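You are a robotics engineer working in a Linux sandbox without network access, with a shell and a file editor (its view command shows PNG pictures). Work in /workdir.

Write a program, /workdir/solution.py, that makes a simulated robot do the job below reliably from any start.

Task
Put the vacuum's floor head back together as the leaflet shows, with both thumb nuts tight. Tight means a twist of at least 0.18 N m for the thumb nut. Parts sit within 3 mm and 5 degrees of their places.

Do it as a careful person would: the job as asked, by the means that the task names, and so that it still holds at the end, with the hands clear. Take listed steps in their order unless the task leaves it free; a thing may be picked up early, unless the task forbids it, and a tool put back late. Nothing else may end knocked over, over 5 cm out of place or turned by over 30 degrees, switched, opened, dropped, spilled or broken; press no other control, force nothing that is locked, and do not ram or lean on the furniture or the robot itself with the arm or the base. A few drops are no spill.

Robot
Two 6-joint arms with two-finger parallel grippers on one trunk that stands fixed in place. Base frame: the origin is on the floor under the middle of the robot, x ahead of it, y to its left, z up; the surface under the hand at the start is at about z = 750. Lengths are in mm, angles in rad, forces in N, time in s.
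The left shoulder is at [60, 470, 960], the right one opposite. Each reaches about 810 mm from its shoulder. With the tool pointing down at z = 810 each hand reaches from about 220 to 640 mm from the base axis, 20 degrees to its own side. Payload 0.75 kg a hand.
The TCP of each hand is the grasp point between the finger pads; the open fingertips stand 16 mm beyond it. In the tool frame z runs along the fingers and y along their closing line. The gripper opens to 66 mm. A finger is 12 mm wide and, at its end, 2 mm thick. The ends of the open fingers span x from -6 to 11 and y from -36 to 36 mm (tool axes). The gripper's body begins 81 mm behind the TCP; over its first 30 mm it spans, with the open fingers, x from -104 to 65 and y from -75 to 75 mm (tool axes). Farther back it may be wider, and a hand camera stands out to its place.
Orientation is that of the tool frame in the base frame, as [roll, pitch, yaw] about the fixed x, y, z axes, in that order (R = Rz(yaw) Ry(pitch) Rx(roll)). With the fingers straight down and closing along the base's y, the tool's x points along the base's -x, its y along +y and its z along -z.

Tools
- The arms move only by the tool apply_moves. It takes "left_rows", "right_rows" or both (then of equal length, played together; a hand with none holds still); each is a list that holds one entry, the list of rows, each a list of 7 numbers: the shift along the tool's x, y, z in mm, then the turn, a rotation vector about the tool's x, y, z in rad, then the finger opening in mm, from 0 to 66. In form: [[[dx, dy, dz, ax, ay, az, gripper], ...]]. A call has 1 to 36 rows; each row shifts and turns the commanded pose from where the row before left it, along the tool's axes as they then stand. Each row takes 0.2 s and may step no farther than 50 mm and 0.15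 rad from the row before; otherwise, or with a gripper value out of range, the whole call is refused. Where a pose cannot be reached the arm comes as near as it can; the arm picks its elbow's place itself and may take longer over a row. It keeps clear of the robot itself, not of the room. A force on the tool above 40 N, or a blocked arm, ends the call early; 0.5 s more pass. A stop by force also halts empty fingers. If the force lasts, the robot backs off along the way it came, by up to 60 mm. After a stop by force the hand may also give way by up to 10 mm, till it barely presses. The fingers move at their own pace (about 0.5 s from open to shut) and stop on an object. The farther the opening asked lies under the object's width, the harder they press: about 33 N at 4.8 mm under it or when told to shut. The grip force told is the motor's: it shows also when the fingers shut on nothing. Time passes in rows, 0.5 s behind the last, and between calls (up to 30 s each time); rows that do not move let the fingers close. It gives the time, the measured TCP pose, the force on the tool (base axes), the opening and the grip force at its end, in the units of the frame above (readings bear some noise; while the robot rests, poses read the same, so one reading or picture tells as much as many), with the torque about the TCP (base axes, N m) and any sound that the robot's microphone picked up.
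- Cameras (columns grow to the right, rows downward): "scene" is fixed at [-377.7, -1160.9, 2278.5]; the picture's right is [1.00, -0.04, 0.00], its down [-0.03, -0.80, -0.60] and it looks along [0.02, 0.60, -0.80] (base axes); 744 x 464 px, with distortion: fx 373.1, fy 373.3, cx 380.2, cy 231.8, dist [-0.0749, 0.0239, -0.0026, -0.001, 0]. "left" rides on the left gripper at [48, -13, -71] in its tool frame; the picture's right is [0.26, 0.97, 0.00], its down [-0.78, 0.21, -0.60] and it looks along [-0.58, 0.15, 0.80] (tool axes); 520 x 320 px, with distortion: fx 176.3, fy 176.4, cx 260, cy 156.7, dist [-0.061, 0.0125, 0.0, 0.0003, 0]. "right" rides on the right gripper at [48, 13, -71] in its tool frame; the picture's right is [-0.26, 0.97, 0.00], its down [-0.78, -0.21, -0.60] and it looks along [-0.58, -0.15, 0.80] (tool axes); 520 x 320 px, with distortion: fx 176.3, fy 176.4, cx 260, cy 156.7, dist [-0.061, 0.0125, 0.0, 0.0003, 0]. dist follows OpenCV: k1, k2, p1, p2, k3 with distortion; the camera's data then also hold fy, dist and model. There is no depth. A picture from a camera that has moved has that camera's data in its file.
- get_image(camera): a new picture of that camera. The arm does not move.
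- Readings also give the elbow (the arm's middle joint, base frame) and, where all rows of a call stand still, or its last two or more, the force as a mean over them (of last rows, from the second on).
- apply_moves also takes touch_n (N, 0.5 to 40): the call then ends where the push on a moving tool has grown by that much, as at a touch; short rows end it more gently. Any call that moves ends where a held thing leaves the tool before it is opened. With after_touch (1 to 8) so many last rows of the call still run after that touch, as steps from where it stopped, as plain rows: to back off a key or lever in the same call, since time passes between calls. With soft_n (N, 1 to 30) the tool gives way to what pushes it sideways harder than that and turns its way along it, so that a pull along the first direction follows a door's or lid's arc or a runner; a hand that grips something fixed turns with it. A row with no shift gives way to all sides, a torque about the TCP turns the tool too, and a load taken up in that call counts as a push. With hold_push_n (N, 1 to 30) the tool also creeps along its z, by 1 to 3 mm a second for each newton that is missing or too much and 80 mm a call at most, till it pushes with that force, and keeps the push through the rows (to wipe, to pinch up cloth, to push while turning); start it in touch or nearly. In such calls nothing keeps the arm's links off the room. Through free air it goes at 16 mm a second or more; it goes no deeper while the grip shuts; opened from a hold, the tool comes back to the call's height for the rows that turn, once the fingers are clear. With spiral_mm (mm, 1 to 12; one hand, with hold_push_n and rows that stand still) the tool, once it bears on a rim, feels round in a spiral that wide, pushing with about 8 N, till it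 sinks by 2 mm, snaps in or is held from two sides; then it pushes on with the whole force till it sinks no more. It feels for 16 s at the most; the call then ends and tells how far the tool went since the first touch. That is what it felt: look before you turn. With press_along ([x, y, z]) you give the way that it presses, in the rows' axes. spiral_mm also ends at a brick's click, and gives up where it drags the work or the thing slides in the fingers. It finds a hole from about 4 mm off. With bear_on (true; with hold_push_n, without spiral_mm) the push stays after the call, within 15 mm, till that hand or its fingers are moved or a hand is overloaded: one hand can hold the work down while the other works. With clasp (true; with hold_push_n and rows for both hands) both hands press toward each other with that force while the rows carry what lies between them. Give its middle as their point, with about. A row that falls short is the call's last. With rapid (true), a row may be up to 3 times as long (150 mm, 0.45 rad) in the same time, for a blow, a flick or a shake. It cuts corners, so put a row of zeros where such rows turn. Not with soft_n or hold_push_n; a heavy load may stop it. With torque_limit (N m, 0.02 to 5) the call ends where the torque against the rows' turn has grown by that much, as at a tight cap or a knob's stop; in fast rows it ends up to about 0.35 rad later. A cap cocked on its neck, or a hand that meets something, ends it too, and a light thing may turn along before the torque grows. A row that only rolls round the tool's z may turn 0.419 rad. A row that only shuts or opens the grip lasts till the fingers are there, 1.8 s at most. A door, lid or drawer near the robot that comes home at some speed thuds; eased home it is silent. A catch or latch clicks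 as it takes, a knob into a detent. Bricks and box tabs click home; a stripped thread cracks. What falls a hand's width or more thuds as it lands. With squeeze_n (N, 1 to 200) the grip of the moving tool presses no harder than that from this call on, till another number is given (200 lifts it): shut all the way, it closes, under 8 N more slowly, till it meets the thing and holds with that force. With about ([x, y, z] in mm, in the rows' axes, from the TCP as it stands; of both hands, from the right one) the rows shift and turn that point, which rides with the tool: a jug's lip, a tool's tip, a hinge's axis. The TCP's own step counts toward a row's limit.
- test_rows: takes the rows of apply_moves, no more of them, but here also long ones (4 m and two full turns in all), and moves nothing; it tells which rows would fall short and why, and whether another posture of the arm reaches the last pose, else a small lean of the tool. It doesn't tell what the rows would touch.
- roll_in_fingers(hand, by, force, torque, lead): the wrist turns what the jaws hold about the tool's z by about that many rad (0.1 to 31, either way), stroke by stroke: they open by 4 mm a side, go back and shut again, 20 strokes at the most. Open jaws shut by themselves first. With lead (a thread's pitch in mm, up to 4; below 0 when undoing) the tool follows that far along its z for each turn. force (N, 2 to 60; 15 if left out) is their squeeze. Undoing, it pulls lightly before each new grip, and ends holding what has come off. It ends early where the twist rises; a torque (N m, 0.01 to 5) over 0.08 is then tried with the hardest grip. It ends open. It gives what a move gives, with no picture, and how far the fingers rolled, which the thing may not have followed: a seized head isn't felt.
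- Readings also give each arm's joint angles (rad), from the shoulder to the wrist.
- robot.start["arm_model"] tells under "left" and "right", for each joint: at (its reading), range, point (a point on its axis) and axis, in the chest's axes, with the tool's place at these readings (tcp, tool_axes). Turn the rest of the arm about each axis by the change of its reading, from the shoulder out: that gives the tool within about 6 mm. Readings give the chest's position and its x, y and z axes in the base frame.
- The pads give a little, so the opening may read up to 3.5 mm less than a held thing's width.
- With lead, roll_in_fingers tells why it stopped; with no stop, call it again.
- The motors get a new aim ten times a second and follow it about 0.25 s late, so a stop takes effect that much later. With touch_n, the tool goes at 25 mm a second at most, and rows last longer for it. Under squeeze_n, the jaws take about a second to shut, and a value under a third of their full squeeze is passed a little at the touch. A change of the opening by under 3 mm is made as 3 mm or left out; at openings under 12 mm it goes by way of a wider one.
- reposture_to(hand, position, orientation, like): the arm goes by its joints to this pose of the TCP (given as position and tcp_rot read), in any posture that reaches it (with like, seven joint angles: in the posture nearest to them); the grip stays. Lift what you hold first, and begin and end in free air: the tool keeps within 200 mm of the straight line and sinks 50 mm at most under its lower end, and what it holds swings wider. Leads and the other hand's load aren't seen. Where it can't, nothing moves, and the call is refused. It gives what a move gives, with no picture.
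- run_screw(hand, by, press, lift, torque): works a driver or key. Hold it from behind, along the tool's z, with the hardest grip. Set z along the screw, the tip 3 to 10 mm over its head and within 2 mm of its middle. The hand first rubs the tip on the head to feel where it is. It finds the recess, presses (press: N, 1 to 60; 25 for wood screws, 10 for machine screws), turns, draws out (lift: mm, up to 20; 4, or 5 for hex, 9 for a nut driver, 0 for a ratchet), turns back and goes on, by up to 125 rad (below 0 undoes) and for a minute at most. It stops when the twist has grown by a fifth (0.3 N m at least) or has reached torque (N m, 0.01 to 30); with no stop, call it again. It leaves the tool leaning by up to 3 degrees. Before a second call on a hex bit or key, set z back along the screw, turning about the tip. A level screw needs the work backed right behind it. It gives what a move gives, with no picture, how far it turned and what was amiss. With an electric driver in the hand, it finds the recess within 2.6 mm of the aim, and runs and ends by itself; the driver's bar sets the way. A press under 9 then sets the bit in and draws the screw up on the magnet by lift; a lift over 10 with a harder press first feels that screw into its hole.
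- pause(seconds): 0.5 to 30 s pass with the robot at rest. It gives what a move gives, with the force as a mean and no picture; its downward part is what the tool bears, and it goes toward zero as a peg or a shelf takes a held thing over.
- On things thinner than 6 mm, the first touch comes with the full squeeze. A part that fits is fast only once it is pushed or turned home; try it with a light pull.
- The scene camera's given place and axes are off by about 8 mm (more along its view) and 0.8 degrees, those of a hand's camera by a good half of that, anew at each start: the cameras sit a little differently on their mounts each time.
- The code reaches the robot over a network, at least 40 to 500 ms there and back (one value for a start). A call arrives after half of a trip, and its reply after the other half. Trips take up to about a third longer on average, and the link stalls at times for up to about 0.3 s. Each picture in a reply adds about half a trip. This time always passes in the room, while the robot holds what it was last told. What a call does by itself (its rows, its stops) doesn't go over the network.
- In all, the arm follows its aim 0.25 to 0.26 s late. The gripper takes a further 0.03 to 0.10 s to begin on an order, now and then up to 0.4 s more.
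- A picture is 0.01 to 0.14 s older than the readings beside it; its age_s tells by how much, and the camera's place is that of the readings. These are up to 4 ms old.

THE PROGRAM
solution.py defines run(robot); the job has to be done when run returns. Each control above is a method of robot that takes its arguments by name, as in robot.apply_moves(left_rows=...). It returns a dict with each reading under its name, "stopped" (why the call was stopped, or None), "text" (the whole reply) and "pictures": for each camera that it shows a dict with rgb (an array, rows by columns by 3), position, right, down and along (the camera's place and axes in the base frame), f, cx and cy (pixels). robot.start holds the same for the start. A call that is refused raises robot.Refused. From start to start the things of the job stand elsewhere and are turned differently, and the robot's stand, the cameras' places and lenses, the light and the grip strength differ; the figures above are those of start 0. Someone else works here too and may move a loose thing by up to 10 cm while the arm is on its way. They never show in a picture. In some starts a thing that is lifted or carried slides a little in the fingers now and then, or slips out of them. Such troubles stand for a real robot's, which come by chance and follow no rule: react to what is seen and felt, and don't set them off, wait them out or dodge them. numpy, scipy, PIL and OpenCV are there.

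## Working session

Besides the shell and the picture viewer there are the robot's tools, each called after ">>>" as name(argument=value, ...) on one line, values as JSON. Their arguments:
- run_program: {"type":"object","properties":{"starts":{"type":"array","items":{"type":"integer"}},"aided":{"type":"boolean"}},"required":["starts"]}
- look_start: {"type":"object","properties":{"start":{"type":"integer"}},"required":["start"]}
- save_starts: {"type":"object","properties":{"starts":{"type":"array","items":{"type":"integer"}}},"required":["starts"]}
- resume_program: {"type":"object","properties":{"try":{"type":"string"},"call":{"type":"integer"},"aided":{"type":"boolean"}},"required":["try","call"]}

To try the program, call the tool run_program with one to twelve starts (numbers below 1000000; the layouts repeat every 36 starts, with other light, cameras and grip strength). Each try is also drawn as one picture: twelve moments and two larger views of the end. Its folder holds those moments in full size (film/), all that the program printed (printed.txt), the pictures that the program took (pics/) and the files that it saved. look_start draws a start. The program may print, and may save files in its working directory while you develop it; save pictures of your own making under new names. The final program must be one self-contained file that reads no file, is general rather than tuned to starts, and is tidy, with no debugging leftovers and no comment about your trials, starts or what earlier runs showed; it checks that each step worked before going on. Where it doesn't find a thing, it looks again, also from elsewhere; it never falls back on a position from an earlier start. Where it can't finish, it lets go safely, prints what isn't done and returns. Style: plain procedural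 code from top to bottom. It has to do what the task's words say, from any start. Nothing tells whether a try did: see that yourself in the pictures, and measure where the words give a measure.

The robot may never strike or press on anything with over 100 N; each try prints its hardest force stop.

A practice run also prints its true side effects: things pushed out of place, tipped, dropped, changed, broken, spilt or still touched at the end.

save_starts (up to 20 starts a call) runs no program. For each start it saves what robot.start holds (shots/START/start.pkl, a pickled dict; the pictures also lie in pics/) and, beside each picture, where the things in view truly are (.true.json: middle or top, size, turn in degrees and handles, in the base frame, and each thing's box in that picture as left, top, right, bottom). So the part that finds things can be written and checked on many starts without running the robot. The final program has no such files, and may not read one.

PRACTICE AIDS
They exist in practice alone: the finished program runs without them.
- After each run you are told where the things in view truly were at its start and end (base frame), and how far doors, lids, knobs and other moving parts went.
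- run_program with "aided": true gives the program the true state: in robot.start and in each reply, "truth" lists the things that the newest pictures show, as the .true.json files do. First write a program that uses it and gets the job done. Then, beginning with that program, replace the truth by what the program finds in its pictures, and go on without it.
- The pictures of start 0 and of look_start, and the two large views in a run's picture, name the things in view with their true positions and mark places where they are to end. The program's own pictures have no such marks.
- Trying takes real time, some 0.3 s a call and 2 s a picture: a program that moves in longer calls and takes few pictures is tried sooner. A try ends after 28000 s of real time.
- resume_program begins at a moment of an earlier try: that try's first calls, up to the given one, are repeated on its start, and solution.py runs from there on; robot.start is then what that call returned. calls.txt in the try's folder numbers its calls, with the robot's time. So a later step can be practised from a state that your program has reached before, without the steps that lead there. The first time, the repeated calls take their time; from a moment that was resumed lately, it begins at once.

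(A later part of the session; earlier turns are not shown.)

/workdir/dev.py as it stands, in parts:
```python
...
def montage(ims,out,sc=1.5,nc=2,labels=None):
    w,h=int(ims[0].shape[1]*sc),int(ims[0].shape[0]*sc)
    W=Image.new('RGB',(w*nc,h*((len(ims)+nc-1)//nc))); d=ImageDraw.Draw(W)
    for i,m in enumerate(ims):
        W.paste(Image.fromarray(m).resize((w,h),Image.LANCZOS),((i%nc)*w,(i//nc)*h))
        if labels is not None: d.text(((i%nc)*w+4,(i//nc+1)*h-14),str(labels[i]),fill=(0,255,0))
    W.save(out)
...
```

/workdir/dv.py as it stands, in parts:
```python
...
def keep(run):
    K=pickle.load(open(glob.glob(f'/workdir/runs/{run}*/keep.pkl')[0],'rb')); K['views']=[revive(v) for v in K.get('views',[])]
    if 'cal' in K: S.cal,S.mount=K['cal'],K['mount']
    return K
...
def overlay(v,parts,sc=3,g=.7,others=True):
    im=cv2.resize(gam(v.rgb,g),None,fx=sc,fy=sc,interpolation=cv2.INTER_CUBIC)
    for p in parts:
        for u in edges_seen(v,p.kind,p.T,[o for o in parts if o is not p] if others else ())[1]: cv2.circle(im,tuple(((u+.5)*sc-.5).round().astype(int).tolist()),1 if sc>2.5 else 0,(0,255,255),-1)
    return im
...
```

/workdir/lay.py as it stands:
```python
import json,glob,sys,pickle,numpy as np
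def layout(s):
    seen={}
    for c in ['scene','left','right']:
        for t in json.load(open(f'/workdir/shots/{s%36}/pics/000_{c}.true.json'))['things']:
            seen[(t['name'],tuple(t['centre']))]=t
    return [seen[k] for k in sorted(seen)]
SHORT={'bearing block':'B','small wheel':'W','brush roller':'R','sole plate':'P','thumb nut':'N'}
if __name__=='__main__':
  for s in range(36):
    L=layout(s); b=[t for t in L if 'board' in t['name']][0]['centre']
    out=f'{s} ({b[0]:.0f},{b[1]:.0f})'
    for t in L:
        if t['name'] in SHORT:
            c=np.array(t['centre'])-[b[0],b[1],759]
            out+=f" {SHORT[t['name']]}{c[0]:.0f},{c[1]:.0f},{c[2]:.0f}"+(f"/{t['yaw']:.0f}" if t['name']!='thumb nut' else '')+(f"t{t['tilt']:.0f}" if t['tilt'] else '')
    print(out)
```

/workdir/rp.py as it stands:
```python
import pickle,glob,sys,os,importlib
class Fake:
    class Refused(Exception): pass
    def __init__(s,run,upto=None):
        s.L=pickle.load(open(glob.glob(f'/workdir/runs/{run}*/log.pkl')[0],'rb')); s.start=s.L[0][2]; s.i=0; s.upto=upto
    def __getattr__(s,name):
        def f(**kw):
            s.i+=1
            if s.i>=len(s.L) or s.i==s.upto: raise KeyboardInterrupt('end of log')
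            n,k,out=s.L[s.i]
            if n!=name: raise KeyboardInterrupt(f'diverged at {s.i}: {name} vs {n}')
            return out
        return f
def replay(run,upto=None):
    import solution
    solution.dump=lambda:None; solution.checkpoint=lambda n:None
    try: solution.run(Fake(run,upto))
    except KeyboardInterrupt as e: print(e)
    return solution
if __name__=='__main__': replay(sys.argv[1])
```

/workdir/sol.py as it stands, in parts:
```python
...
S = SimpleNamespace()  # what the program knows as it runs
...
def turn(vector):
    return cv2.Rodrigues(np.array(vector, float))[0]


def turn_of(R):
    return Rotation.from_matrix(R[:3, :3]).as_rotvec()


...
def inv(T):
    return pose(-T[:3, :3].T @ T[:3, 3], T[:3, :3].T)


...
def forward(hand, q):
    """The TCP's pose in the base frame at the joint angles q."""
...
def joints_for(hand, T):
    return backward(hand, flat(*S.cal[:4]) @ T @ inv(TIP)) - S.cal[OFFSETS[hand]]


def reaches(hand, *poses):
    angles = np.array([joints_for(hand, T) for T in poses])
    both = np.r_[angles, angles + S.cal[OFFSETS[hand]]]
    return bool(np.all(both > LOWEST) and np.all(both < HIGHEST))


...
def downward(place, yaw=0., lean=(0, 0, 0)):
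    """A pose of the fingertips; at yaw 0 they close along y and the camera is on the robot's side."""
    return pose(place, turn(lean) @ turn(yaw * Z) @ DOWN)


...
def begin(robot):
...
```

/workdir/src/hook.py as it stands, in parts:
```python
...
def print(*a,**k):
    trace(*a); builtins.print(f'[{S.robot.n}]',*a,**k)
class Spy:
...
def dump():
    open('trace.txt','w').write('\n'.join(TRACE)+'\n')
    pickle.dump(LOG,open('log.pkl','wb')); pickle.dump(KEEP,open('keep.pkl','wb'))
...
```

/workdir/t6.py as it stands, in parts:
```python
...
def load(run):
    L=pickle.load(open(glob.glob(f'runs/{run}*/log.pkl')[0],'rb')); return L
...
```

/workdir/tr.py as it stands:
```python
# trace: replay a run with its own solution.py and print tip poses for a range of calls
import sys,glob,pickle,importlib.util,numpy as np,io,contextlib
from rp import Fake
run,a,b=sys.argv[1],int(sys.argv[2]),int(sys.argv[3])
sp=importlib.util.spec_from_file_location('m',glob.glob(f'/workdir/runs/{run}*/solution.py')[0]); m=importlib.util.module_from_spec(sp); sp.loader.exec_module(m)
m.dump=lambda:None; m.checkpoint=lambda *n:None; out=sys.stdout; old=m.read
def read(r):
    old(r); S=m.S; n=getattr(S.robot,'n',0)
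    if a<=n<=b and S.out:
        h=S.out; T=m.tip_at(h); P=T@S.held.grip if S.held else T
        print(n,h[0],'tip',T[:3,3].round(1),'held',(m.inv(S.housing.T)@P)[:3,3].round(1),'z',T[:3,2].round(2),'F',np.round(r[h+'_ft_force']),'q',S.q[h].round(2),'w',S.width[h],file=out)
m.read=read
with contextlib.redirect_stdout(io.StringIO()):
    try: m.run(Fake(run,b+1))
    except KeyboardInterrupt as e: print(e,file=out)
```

```bash
cd /workdir && python - <<'E'
from dv import *
ims=[];tags=[]
K=keep('051_start82')
for n in ('186 held','206 refit roller','222 refit roller'):
    V=[v for v in K['views'] if v.tag.startswith(n)]
    for v in V[-2:] if n[0:3]=='206' else V[-1:]:
        ims.append(overlay(v,v.parts)[:660,180:1380]); tags.append(v.tag)
K=keep('051_start87')
for v in [v for v in K['views'] if v.tag.startswith('190 refit wheel')]:
    ims.append(overlay(v,v.parts)[:660,180:1380]); tags.append(v.tag)
montage(ims,'pics/a.png',.72,2,tags)
E
python tr.py 051_start82 184 201; sed -n '/\[349\]/,/== s6/p' runs/051_start81/trace.txt | grep -v 'housing p' | cut -c1-130
```

```text
184 l tip [-61.9   3.6  76.4] held [-58.6   2.8  77.6] z [-0.    0.04 -1.  ] F [-9. 16. -2.] q [-1.02  0.93  0.78  0.09  1.52  0.63] w 30.7
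185 l tip [-65.6   1.4  58.9] held [-62.3   0.6  60.1] z [-0.    0.02 -1.  ] F [ 10. -16.  -3.] q [-1.03  0.93  0.85  0.08  1.43  0.63] w 30.7
187 l tip [-66.4  -0.5  54.1] held [-63.4  -1.7  55.5] z [ 0.01  0.01 -1.  ] F [-1.  2.  0.] q [-1.03  0.92  0.86  0.08  1.4   0.63] w 30.7
188 l tip [-64.7  -0.3  53.1] held [-61.7  -1.5  54.5] z [ 0.01  0.   -1.  ] F [ 2. -5.  2.] q [-1.03  0.92  0.87  0.09  1.39  0.63] w 30.7
189 l tip [-65.   -0.2  51.8] held [-62.   -1.4  53.2] z [ 0.01  0.   -1.  ] F [ 4. -8.  3.] q [-1.03  0.92  0.87  0.08  1.39  0.63] w 30.7
190 l tip [-65.4   2.   49.9] held [-62.3   0.7  51.3] z [ 0.01  0.01 -1.  ] F [ 5. -9. -0.] q [-1.02  0.92  0.88  0.09  1.39  0.63] w 30.7
191 l tip [-64.3   1.   50.6] held [-61.2  -0.2  52. ] z [ 0.01  0.01 -1.  ] F [-9. 15. -0.] q [-1.02  0.93  0.87  0.08  1.39  0.63] w 30.7
192 l tip [-64.3   1.6  43.5] held [-61.2   0.4  44.9] z [ 0.01 -0.   -1.  ] F [ 3. -5.  2.] q [-1.02  0.92  0.9   0.08  1.36  0.63] w 30.7
193 l tip [-64.6   2.   35.2] held [-61.5   0.8  36.6] z [ 0.01 -0.   -1.  ] F [-1.  3.  4.] q [-1.02  0.93  0.92  0.08  1.33  0.63] w 30.7
194 l tip [-64.4   1.8  33.2] held [-61.4   0.6  34.6] z [ 0.02 -0.01 -1.  ] F [-3.  6.  5.] q [-1.02  0.93  0.93  0.09  1.32  0.63] w 30.7
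195 l tip [-64.3   1.4  33.2] held [-61.3   0.2  34.6] z [ 0.02 -0.01 -1.  ] F [-6. 14.  7.] q [-1.02  0.93  0.92  0.09  1.32  0.63] w 30.7
196 l tip [-64.2   1.2  32.9] held [-61.2   0.   34.3] z [ 0.02 -0.01 -1.  ] F [ 7. -9.  9.] q [-1.02  0.93  0.93  0.09  1.31  0.63] w 30.7
197 l tip [-64.3   1.2  32.9] held [-61.3   0.   34.3] z [ 0.02 -0.01 -1.  ] F [ 7. -9.  9.] q [-1.02  0.93  0.93  0.09  1.31  0.62] w 30.7
198 l tip [-64.4   1.2  32.9] held [-61.3  -0.   34.3] z [ 0.02 -0.01 -1.  ] F [  7. -10.   9.] q [-1.02  0.92  0.94  0.09  1.3   0.62] w 30.7
199 l tip [-64.5   1.1  32.9] held [-61.5  -0.1  34.3] z [ 0.02 -0.02 -1.  ] F [ 7. -9. 11.] q [-1.02  0.92  0.95  0.09  1.3   0.62] w 30.7
200 l tip [-64.5   0.7  33. ] held [-61.4  -0.5  34.3] z [ 0.03 -0.02 -1.  ] F [ 4. -6. 13.] q [-1.03  0.92  0.95  0.09  1.29  0.62] w 30.7
201 l tip [-64.1   2.1  28.2] held [-61.4   1.2  28.2] z [ 0.02 -0.01 -1.  ] F [ 2. -3.  9.] q [-1.02  0.93  0.95  0.09  1.29  0.62] w 34.3
end of log
[349]    refit nut [-0.  -0.3 -1. ] [ 1.  1. -0.] 0.75 54
[349]   nut [-5.53 52.1  40.54] [ 1.3  -0.87  0.02] [ 1.3  -0.87  0.02] 0.01
   [351] apply_moves: stopped in row 13 (left hand): the held thing left the tool; the commanded pose is now the measured one
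[356]      grid 0 [-5.3  5.9  0. ] [ 0. -1.  1.] 45 0.72 odd 494
[356]    refit nut [ 0.8 -0.6  1.1] [0. 1. 0.] 0.62 36
[360]   nut [-4.69 51.46 41.61] [-14.4   12.11  -0.42] [ 1.02 -0.77 -0.1 ] 0.01
Mishap: the fingers missed the nut.
[367]      grid 0 [-13.8  -2.9   0.2] [  2.   1. -26.] 58 0.37 odd 1002
[369]      grid 0 [ 0.3 14.  -0. ] [-1.  0. -1.] 102 0.74 odd 430
[369]    refit nut [ 3.1  0.5 -0.3] [-2. -8.  1.] 0.45 110
[375] found nut [-0.4 52.1 40.7] [ 0.12 -0.04  0.99] 0.90
[375] seat nut [ 1.03 -0.96  0.69  0.13]
[386]    refit nut [-0.4 -0.4 -0.7] [3. 1. 0.] 0.80 56
[387]   nut [-0.82 51.68 39.96] [ 0.74 -0.4   7.58] [-0.16  0.72  0.18] 0.01
   [389] apply_moves: stopped in row 3 (left hand): the torque grew by the amount asked; the commanded pose is now the measured on
[393]    refit nut [-1.5  1.  -0.8] [ 1. -1.  0.] 0.60 56
[393]   nut [-2.36 52.69 39.18] [ 0.32  0.1  -0.89] [ 0.32  0.1  -0.89] 0.01
[402]   twists 0.15 (0.00 0.24 0.18 0.14 -0.04 0.00 0.11 0.30 0.34) 23.4
== s6 True 405 clock 920 cpu 11
```

View /workdir/pics/a.png

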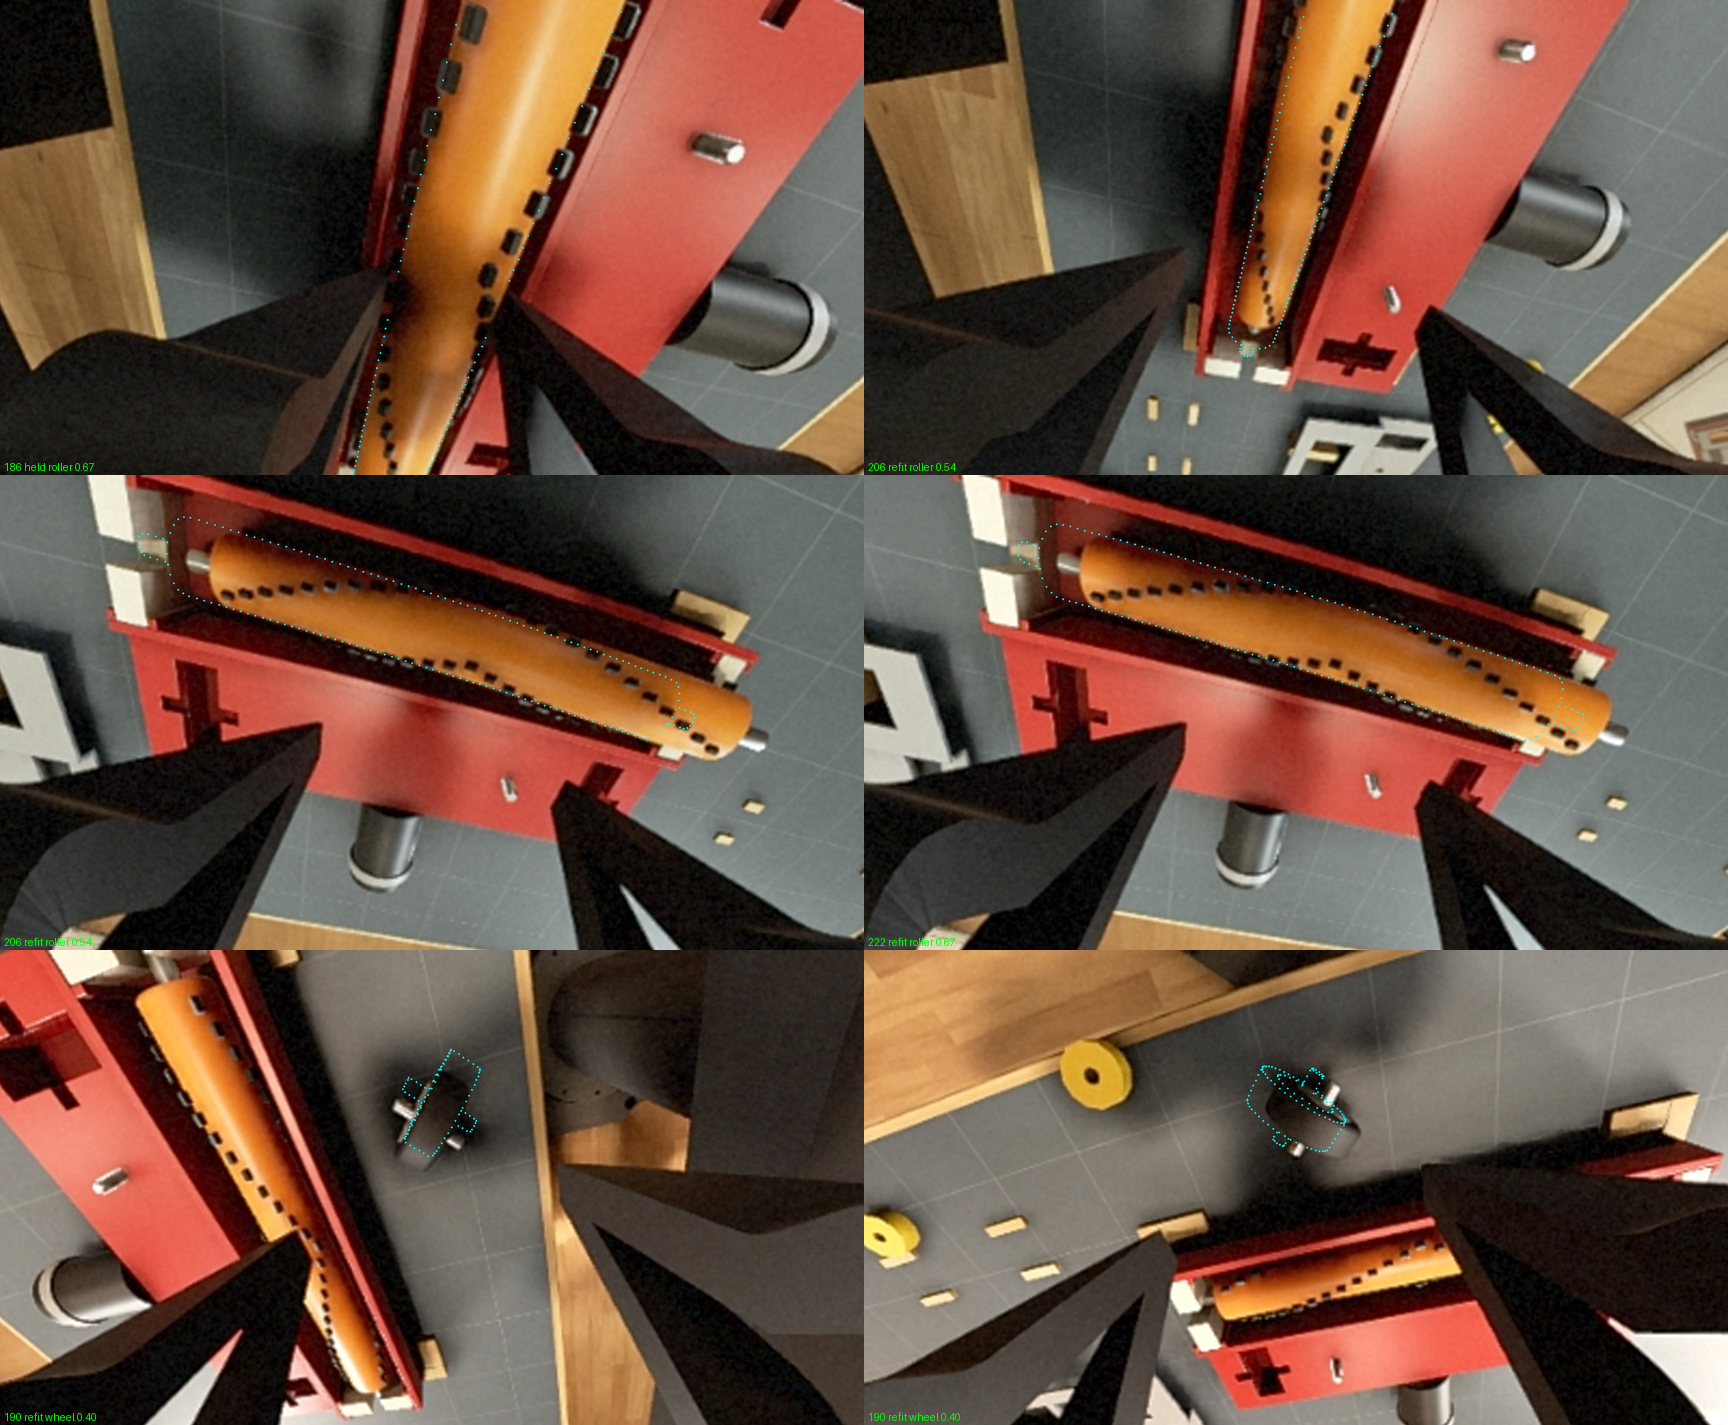

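```bash
cd /workdir && cat > x9.py <<'E'
def run(robot):
    begin(Spy(robot)); S.robot=robot; robot.n=0; out=[]; dice=np.random.default_rng(1); S.cal[:4]=0
    while len(out)<700:
        hand='right'
        T=downward((dice.uniform(225,370),dice.uniform(-480,80),dice.uniform(755,830)),dice.uniform(-3.14,3.14),dice.uniform(0,.85)*(turn(dice.uniform(-1.7,1.7)*Z)@-Y))
        if not reaches(hand,T): continue
        q=joints_for(hand,T); path=[forward(hand,S.q[hand]+t*(q-S.q[hand])) for t in np.linspace(0,1,5)]
        rows=[[*map(float,np.r_[(inv(A)@B)[:3,3],turn_of(inv(A)@B)]),30.] for A,B in zip(path,path[1:])]
        try: r=robot.test_rows(right_rows=[rows])
        except robot.Refused as e: print(e); continue
        out.append((T,q,r['text']))
    pickle.dump(out,open('probe.pkl','wb'))
    import collections,re
    for k,v in collections.Counter(re.sub(r'[\d.]+','#',o[2])[:200] for o in out).most_common(8): print(v,k)
E
./mk x9.py
```

```text
(no output)
```

>>> run_program(starts=[0])

```text
start 0: the program ran to its end; ended at 320 s after 700 calls; force stops 0; side effects: none; picture: runs/052_start0/film.png
truly, at the start (base frame, mm): bearing block middle [371.0, 345.0, 777.0], turned 52.0 degrees; small wheel middle [303.0, -333.0, 779.0], turned -46.0 degrees; bearing block middle [304.0, 74.0, 777.0], turned 138.0 degrees; small wheel middle [625.0, -118.0, 779.0], turned 130.0 degrees; brush roller middle [575.0, 250.0, 775.0], turned -178.0 degrees; sole plate middle [530.0, -295.0, 774.0], turned -90.0 degrees; thumb nut middle [343.0, -408.0, 765.0], turned -4.0 degrees; thumb nut middle [422.0, -162.0, 765.0], turned 165.0 degrees; floor head housing middle [484.0, 0.0, 781.0], turned -90.0 degrees; vacuum repair board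 middle [485.0, 0.0, 764.0], turned -90.0 degrees
truly, at the end (base frame, mm): bearing block middle [371.0, 345.0, 777.0], turned 52.0 degrees; small wheel middle [303.0, -333.0, 779.0], turned -46.0 degrees; bearing block middle [304.0, 74.0, 777.0], turned 138.0 degrees; small wheel middle [625.0, -118.0, 779.0], turned 130.0 degrees; brush roller middle [575.0, 250.0, 775.0], turned -178.0 degrees; sole plate middle [530.0, -295.0, 774.0], turned -90.0 degrees; thumb nut middle [343.0, -408.0, 765.0], turned -4.0 degrees; thumb nut middle [422.0, -162.0, 765.0], turned 165.0 degrees; floor head housing middle [484.0, 0.0, 781.0], turned -90.0 degrees; vacuum repair board middle [485.0, 0.0, 764.0], turned -90.0 degrees
[0] 626 every row is in reach
[0] 28 right hand would fall short: row # (row #: the arm would meet the robot's body; short by # mm and # rad; no clear posture reaches the last pose from here; it does with the tool turned by [-#, #, -#] r
[0] 13 right hand would fall short: row # (row #: the arm would meet the robot's body; short by # mm and # rad; no clear posture reaches the last pose from here; it does with the tool turned by [#, #, #] rad
[0] 12 right hand would fall short: row # (row #: the arm would meet the robot's body; short by # mm and # rad; no clear posture reaches the last pose from here; it does with the tool turned by [-#, #, #] ra
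[0] 12 right hand would fall short: row # (row #: the arm would meet the robot's body; short by # mm and # rad; no clear posture reaches the last pose from here; it does with the tool turned by [#, #, -#] ra
[0] 7 right hand would fall short: row # (row #: the arm would meet the robot's body; short by # mm and # rad; no clear posture reaches the last pose from here)
[0] 1 right hand would fall short: row # (row #: the arm would meet the robot's body; short by # mm and # rad; another posture of the arm reaches the last pose)
[0] 1 right hand would fall short: row #, # (row #: the arm would meet the robot's body; short by # mm and # rad; no clear posture reaches the last pose from here; it does with the tool turned by [#, #, -#]
```

```bash
cd /workdir && python - <<'E'
from dv import *
P=pickle.load(open('runs/052_start0/probe.pkl','rb'))
T=np.array([p[0] for p in P]); bad=np.array(['body' in p[2] for p in P]); print(bad.sum(),len(P))
best=[]
for back in (40,70,100,130,160,190,216):
  for dx in (-100,-50,0,50):
    pts=T[:,:3,3]-back*T[:,:3,2]+dx*T[:,:3,0]
    for ex in (150,180,200):
      for ez in (700,740,780,820):
        d=np.hypot(np.maximum(pts[:,0]-ex,0),np.maximum(pts[:,2]-ez,0))
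        thr=d[bad].max(); best.append(((d[~bad]<=thr).sum(),back,dx,ex,ez,round(thr)))
print(sorted(best)[:8])
w=T[:,:3,3]-130*T[:,:3,2]
for i in np.flatnonzero(bad)[np.argsort(-w[bad,0])][:14]: print(T[i,:3,3].round(),T[i,:3,2].round(2),T[i,:3,0].round(2),w[i].round(),P[i][2].split('short by')[1][:12])
E
```

```text
74 700
[(np.int64(186), 70, -50, 150, 820, 125), (np.int64(206), 130, 0, 150, 820, 143), (np.int64(207), 100, -50, 150, 820, 133), (np.int64(232), 100, 0, 200, 820, 99), (np.int64(236), 70, -50, 180, 820, 106), (np.int64(236), 130, -50, 150, 820, 149), (np.int64(240), 100, 0, 180, 780, 141), (np.int64(241), 100, 0, 180, 820, 115)]
[ 288. -327.  781.] [ 0.11 -0.72 -0.69] [0.99 0.02 0.14] [ 273. -234.  870.]  5.0 mm and 
[ 308. -458.  816.] [ 0.32  0.67 -0.67] [ 0.95 -0.23  0.22] [ 266. -544.  904.]  9.0 mm and 
[ 282. -399.  780.] [ 0.18  0.05 -0.98] [ 0.98 -0.01  0.18] [ 258. -405.  908.]  7.0 mm and 
[333.  23. 789.] [ 0.6  -0.08 -0.79] [0.79 0.23 0.57] [255.  34. 893.]  7.0 mm and 
[ 250. -440.  761.] [ 0.03  0.07 -1.  ] [0.91 0.42 0.06] [ 246. -449.  890.]  28.0 mm and
[ 234. -451.  771.] [-0.09 -0.74 -0.67] [ 0.61  0.49 -0.62] [ 246. -355.  858.]  6.0 mm and 
[ 282. -414.  776.] [ 0.3  -0.15 -0.94] [0.95 0.13 0.28] [ 243. -394.  898.]  21.0 mm and
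[262. -71. 772.] [ 0.17 -0.53 -0.83] [ 0.47 -0.69  0.55] [239.  -2. 879.]  4.0 mm and 
[231. -50. 773.] [-0.06  0.47 -0.88] [-0.48  0.76  0.44] [ 238. -111.  888.]  4.0 mm and 
[ 242. -467.  800.] [ 0.04 -0.01 -1.  ] [0.96 0.26 0.04] [ 237. -465.  930.]  14.0 mm and
[ 240. -444.  794.] [ 0.03 -0.33 -0.94] [1.   0.02 0.02] [ 236. -401.  916.]  10.0 mm and
[ 331. -171.  783.] [ 0.73 -0.13 -0.67] [0.27 0.96 0.11] [ 236. -154.  870.]  29.0 mm and
[236. -76. 763.] [ 0.02  0.24 -0.97] [-0.33  0.92  0.22] [ 233. -106.  890.]  5.0 mm and 
[ 292. -427.  783.] [ 0.48  0.51 -0.71] [0.46 0.54 0.7 ] [ 230. -493.  876.]  14.0 mm and
```

```bash
cd /workdir && ls && wc -l src/*.py && cat mk && cat src/a_geom.py src/b_move.py
```

```text
base.py
c008.pkl
c008b.pkl
data
dev.py
dims.py
dv.py
ed.py
f1.pkl
f1.py
grid0.py
lay.py
mdl0.py
mk
mkr
mont.py
o1.txt
o2.txt
old
pics
plot.py
r0.py
rp.py
runs
shots
sol.py
solution.py
src
start0
sv.py
t10.py
t11.py
t12.py
t13.py
t14.py
t15.py
t16.py
t17.py
t18.py
t19.py
t2.py
t20.py
t21.py
t22.py
t23.py
t24.py
t25.py
t26.py
t27.py
t3.py
t4.py
t5.py
t6.py
t7.py
t8.py
t9.py
tab.py
tr.py
x1.py
x2.py
x3.py
x4.py
x5.py
x6.py
x7.py
x8.py
x9.py
xl.py
xs.py
  167 src/a_geom.py
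  165 src/b_move.py
  314 src/c_cam.py
  170 src/d_model.py
   94 src/e_find.py
  182 src/f_detect.py
  174 src/g_plan.py
  302 src/h_hand.py
   60 src/hook.py
   88 src/i_board.py
  185 src/j_run.py
 1901 total
#!/bin/bash
cd /workdir; cat src/[a-z]_*.py > sol.py; cat sol.py src/hook.py "$@" > solution.py; python -c "import solution"
"""Puts the vacuum's floor head together: bearing blocks, brush roller, wheels, sole plate, thumb nuts.

All places are in the board's frame: its origin is the middle of the mat, x points away from the
robot, z up. The hand cameras find themselves from the mat's printed grid, which also calibrates
the arms. Parts are found by colour and measured by fitting their edges. Lengths are in mm.
"""
from types import SimpleNamespace

import cv2
import numpy as np
import scipy.fft
from scipy.optimize import least_squares
from scipy.spatial import ConvexHull, cKDTree
from scipy.spatial.transform import Rotation

S = SimpleNamespace()  # what the program knows as it runs
HANDS = ("left", "right")
SIDE = {"left": 1, "right": -1}
OTHER = {"left": "right", "right": "left"}
X, Y, Z = np.eye(3)


class Trouble(Exception):
    """A step cannot be finished."""


# ---------------------------------------------------------------- poses (4 x 4 matrices)

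def turn(vector):
    return cv2.Rodrigues(np.array(vector, float))[0]


def turn_of(R):
    return Rotation.from_matrix(R[:3, :3]).as_rotvec()


def pose(place=(0, 0, 0), R=np.eye(3)):
    T = np.eye(4)
    T[:3, :3], T[:3, 3] = R[:3, :3], place
    return T


def flat(x, y, z=0, yaw=0):
    return pose((x, y, z), turn(yaw * Z))


def inv(T):
    return pose(-T[:3, :3].T @ T[:3, 3], T[:3, :3].T)


def carry(T, points):
    return np.asarray(points, float) @ T[:3, :3].T + T[:3, 3]


def nudge(T, step):
    """T shifted by step[:3] and turned about its own origin by step[3:], in the outer axes."""
    return pose(T[:3, 3] + step[:3], turn(step[3:]) @ T[:3, :3])


def gap(A, B):
    """The step that nudges A onto B."""
    return np.r_[B[:3, 3] - A[:3, 3], turn_of(B[:3, :3] @ A[:3, :3].T)]


def shifted(T, by):
    return pose(T[:3, 3] + by, T)


def backed(T, by):
    """T drawn back along its own z."""
    return shifted(T, -by * T[:3, 2])


def norm(v):
    return np.linalg.norm(v, axis=-1)


def unit(v):
    return v / np.maximum(norm(v), 1e-9)[..., None]


def wrap(angle, period=2 * np.pi):
    return (angle + period / 2) % period - period / 2


def heading(v):
    return np.arctan2(v[1], v[0])


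# ---------------------------------------------------------------- the arms

SHOULDER = {hand: np.array([60., 470 * SIDE[hand], 960]) for hand in HANDS}
UPPER_ARM, FOREARM, WRIST = np.array([59.55, 0, 300]), 300., 199.75
TIP = pose((3.5, 0, 16))  # the middle between the fingertips, in the tool's frame
DOWN = np.diag([-1., 1, -1])
LOWEST = np.array([-2.6, -1.6, .36, -1.9, .25, -3.0])
HIGHEST = np.array([2.6, 1.17, 2.9, 1.9, 2.15, 3.0])
FRICTION = np.array([4.3, 12.5, 7.5, 2.5, 2.5, 4.5]) / 1000  # by how much a moving joint trails its command
STIFFNESS = np.array([73, 265, 230, 50, 100, 20]) * 1000  # N mm for each rad


def forward(hand, q):
    """The TCP's pose in the base frame at the joint angles q."""
    waist = turn(q[0] * Z)
    forearm = waist @ turn((q[1] + q[2] - np.pi / 2) * Y)
    wrist = SHOULDER[hand] + waist @ turn(q[1] * Y) @ UPPER_ARM + FOREARM * forearm[:, 0]
    R = forearm @ turn(q[3] * X) @ turn(q[4] * Y) @ turn(q[5] * X) @ turn(np.pi / 2 * Y)
    return pose(wrist + WRIST * R[:, 2], R)


def backward(hand, T):
    """The joint angles for a pose of the TCP in the base frame; a stretched arm beyond its reach."""
    d = T[:3, 3] - WRIST * T[:3, 2] - SHOULDER[hand]
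    upper, crank = norm(UPPER_ARM), np.arctan2(UPPER_ARM[0], UPPER_ARM[2])
    span = min(norm(d), upper + FOREARM - 1e-3)
    waist = heading(d)
    shoulder = (np.arctan2(norm(d[:2]), d[2]) - crank
                - np.arccos((upper ** 2 + span ** 2 - FOREARM ** 2) / (2 * upper * span)))
    elbow = np.pi + crank - np.arccos((upper ** 2 + FOREARM ** 2 - span ** 2) / (2 * upper * FOREARM))
    M = (turn(waist * Z) @ turn((shoulder + elbow - np.pi / 2) * Y)).T @ T[:3, :3] @ turn(-np.pi / 2 * Y)
    return np.array([waist, shoulder, elbow, np.arctan2(M[1, 0], -M[2, 0]),
                     np.arccos(np.clip(M[0, 0], -1, 1)), np.arctan2(M[0, 1], M[0, 2])])


# S.cal holds the board's x, y, z and yaw in the base frame, then for each hand the errors of its
# six joint readings and of its camera's mount. S.cov is the covariance of all these.
OFFSETS = {"left": slice(4, 10), "right": slice(16, 22)}
MOUNT = {"left": slice(10, 16), "right": slice(22, 28)}


def tip_at(hand, q=None, cal=None):
    """Where the fingertips truly are over the board when the joints read q."""
    q, cal = S.q[hand] if q is None else q, S.cal if cal is None else cal
    return inv(flat(*cal[:4])) @ forward(hand, q + cal[OFFSETS[hand]]) @ TIP


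def joints_for(hand, T):
    return backward(hand, flat(*S.cal[:4]) @ T @ inv(TIP)) - S.cal[OFFSETS[hand]]


def reaches(hand, *poses):
    angles = np.array([joints_for(hand, T) for T in poses])
    both = np.r_[angles, angles + S.cal[OFFSETS[hand]]]
    return bool(np.all(both > LOWEST) and np.all(both < HIGHEST))


def strain(hand, T):
    """How awkward a pose is for the arm: 0 at ease, more with a stretched elbow or a wound-up wrist."""
    q = joints_for(hand, T)
    return 8 * max(0, .8 - q[2]) + .1 * abs(q[5]) + 4 * max(0, abs(q[5]) - 2.5) + 4 * max(0, .5 - q[4])


def mount(hand, cal=None):
    """The camera's pose in the frame of the fingertips."""
    return nudge(S.mount[hand], (S.cal if cal is None else cal)[MOUNT[hand]])


def downward(place, yaw=0., lean=(0, 0, 0)):
    """A pose of the fingertips; at yaw 0 they close along y and the camera is on the robot's side."""
    return pose(place, turn(lean) @ turn(yaw * Z) @ DOWN)


def outward(hand, place):
    """The axis about which the tool leans so that its tips reach farther toward place."""
    return np.cross(unit((place - carry(inv(flat(*S.cal[:4])), SHOULDER[hand])) * [1, 1, 0]), Z)


# ---------------------------------------------------------------- moving

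def read(reply):
    S.reply = reply
    for hand in HANDS:
        R = Rotation.from_euler("xyz", reply[hand + "_tcp_rot"]).as_matrix()
        S.q[hand] = backward(hand, pose(reply[hand + "_position"], R))
        S.width[hand] = reply[hand + "_grip_width"]


def send(hand, steps, **options):
    """Plays steps in the tool's axes, a row each; gives why they were cut short, or None."""
    rows = [[*map(float, step), float(S.grip[hand])] for step in steps]
    for first in range(0, len(rows), 36):
        reply = S.robot.apply_moves(**{hand + "_rows": [rows[first:first + 36]]}, **options)
        read(reply)
        if reply["stopped"] or "out of reach" in reply["text"]:
            S.aim[hand] = S.q[hand].copy()
            return reply["stopped"] or "out of reach"
    return None


def play(hand, aims, rest=2, **options):
    """Commands the joint angles in aims, a row each."""
    poses = [forward(hand, q) for q in [S.aim[hand], *aims]]
    steps = [inv(A) @ B for A, B in zip(poses, poses[1:])] + [np.eye(4)] * rest
    stopped = send(hand, [np.r_[T[:3, 3], turn_of(T)] for T in steps], **options)
    if stopped:
        raise Trouble(f"the {hand} arm was stopped: {stopped}")
    if S.held and hand == S.out and S.width[hand] < 4:
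        raise Trouble(f"the {S.held.kind} has slipped out of the fingers")
    S.aim[hand] = aims[-1] if len(aims) else S.aim[hand]


def roll(hand, angle, step=.4, **options):
    """Turns the last joint alone to that angle; gives why it was cut short, or None."""
    by = angle - S.q[hand][5]
    count = int(abs(by) / step) + 1
    stopped = send(hand, [[0, 0, 0, 0, 0, by / count]] * count + [[0] * 6] * 2, **options)
    if not stopped:
        lead = np.r_[(S.aim[hand] - S.q[hand])[:5], by]
        S.aim[hand] = S.q[hand] + np.clip(lead, -FRICTION, FRICTION)
    return stopped


def line(hand, q0, q1, speed):
    """Joint angles, a row apart, that take the wrist along a straight line, easing in and out."""
    A, B = forward(hand, q0), forward(hand, q1)
    wrists = [T[:3, 3] - WRIST * T[:3, 2] for T in (A, B)]
    length = max(norm(B[:3, 3] - A[:3, 3]), norm(wrists[1] - wrists[0]))
    count = int(max(length / (speed * .2), np.abs(q1 - q0).sum() / .4, norm(gap(A, B)[3:]) / .08,
                    abs(q1[5] - q0[5]) / .07)) + 1
    path = []
    for t in np.arange(1, count + 1) / count:
        t -= .4 * np.sin(2 * np.pi * t) / (2 * np.pi)
        axis = unit(A[:3, 2] + t * (B[:3, 2] - A[:3, 2]))
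        across = unit(np.cross(axis, A[:3, 0] if abs(axis @ A[:3, 0]) < .9 else A[:3, 1]))
        R = np.c_[across, np.cross(axis, across), axis]
        q = backward(hand, pose(wrists[0] + t * (wrists[1] - wrists[0]) + WRIST * axis, R))
        path.append(np.r_[q[:5], q0[5] + t * (q1[5] - q0[5])])
    return path


def follow(hand, path, free=True, **options):
    """Takes the joints along path, leading each one by its friction in the way that it moves."""
    lead, at, aims = S.aim[hand] - S.q[hand], S.q[hand], []
    for q in path:
        moves = np.abs(q - at) > .0008
        lead, at = np.where(moves, FRICTION * np.sign(q - at), lead), np.where(moves, q, at)
        aims.append(at + lead)
    play(hand, aims, **options)
    if free:
        S.aim[hand] = S.q[hand] + lead


def glide(hand, *poses, speed=140, **options):
    """Moves the fingertips through the poses in straight lines."""
    if not reaches(hand, poses[-1]):
        raise Trouble(f"the {hand} arm cannot reach far enough")
    path = [S.q[hand]]
    for T in poses:
        path += line(hand, path[-1], joints_for(hand, T), speed)
    follow(hand, path[1:], **options)


def slopes(hand, q):
    """How the fingertips shift and turn with each joint."""
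    return np.array([gap(tip_at(hand, q), tip_at(hand, q + 1e-4 * e)) / 1e-4 for e in np.eye(6)])


def creep(hand, place, height_matters=.3):
    """One small shift of the command, chosen so that the joints' friction leaves the tips at place."""
    q, now, lead = S.q[hand], tip_at(hand), S.aim[hand] - S.q[hand]
    J = slopes(hand, q)
    wanted, best = place - now[:3, 3], place - now[:3, 3]
    for spacing in (1, .2):
        shifts = best + spacing * np.mgrid[-8:9, -8:9, -8:9].reshape(3, -1).T
        pull = lead + shifts @ np.linalg.inv(J)[:3]
        motion = (pull - np.clip(pull, -FRICTION, FRICTION)) @ J
        best = shifts[np.argmin((((motion[:, :3] - wanted) * [1, 1, height_matters]) ** 2).sum(1)
                                + (25 * norm(motion[:, 3:])) ** 2 + .004 * norm(shifts - wanted) ** 2)]
    start, shift = forward(hand, S.aim[hand]), turn(S.cal[3] * Z) @ best
    count = int(norm(shift) / 3) + 2
    play(hand, [backward(hand, shifted(start, shift * (i + 1) / count)) for i in range(count)], rest=1)
    moved = S.q[hand] - q
    S.aim[hand] = S.q[hand] + np.where(np.abs(moved) > .003, FRICTION * np.sign(moved),
                                       np.clip(S.aim[hand] - S.q[hand], -FRICTION, FRICTION))


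def settle(hand, place, tolerance=.7, height_matters=.3):
    for _ in range(5):
        if norm((place - tip_at(hand)[:3, 3]) * [1, 1, height_matters]) < tolerance:
            break
        creep(hand, place, height_matters)


def command(hand, aim, step=.012, rest=2):
    """Shifts the command evenly to the joint angles aim, wherever the arm itself gets."""
    count = int(np.abs(aim - S.aim[hand]).max() / step) + 1
    play(hand, list(np.linspace(S.aim[hand], aim, count + 1)[1:]), rest)


def relax(hand):
    """Takes the command back to where the arm is, so that it no longer presses."""
    command(hand, S.q[hand].copy())


def jaws(hand, width, **options):
    S.grip[hand] = width
    play(hand, [], rest=4, **options)
    return S.width[hand]


def raised(hand, T, height):
    """T lifted to at least that height, drawn in toward the shoulder as far as the reach needs."""
    T = shifted(T, Z * max(0, height - T[2, 3]))
    for _ in range(30):
        if reaches(hand, T):
            break
        T = shifted(T, 4 * np.cross(outward(hand, T[:3, 3]), Z))
    return T


def travel(hand, T, height=85):
    """Takes the fingertips to T over everything that stands on the board."""
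    if S.out != hand:
        park(OTHER[hand])
        S.out = hand
    now = tip_at(hand)
    if norm(gap(now, T)[:2]) > 25 or norm(gap(now, T)[3:]) > .3:
        start = [raised(hand, now, height)] if now[2, 3] < height - 5 else []
        glide(hand, *start, raised(hand, T, height) if T[2, 3] < height else T)
        if T[2, 3] >= height:
            return
    glide(hand, T, speed=80)


def park(hand):
    """Takes a hand out of the other's way, over its own end of the board."""
    now = tip_at(hand)
    T = inv(flat(*S.cal[:4])) @ downward((330, 400 * SIDE[hand], 960))
    if norm(gap(now, T)[:3]) > 40:
        glide(hand, raised(hand, now, 110), T)
```

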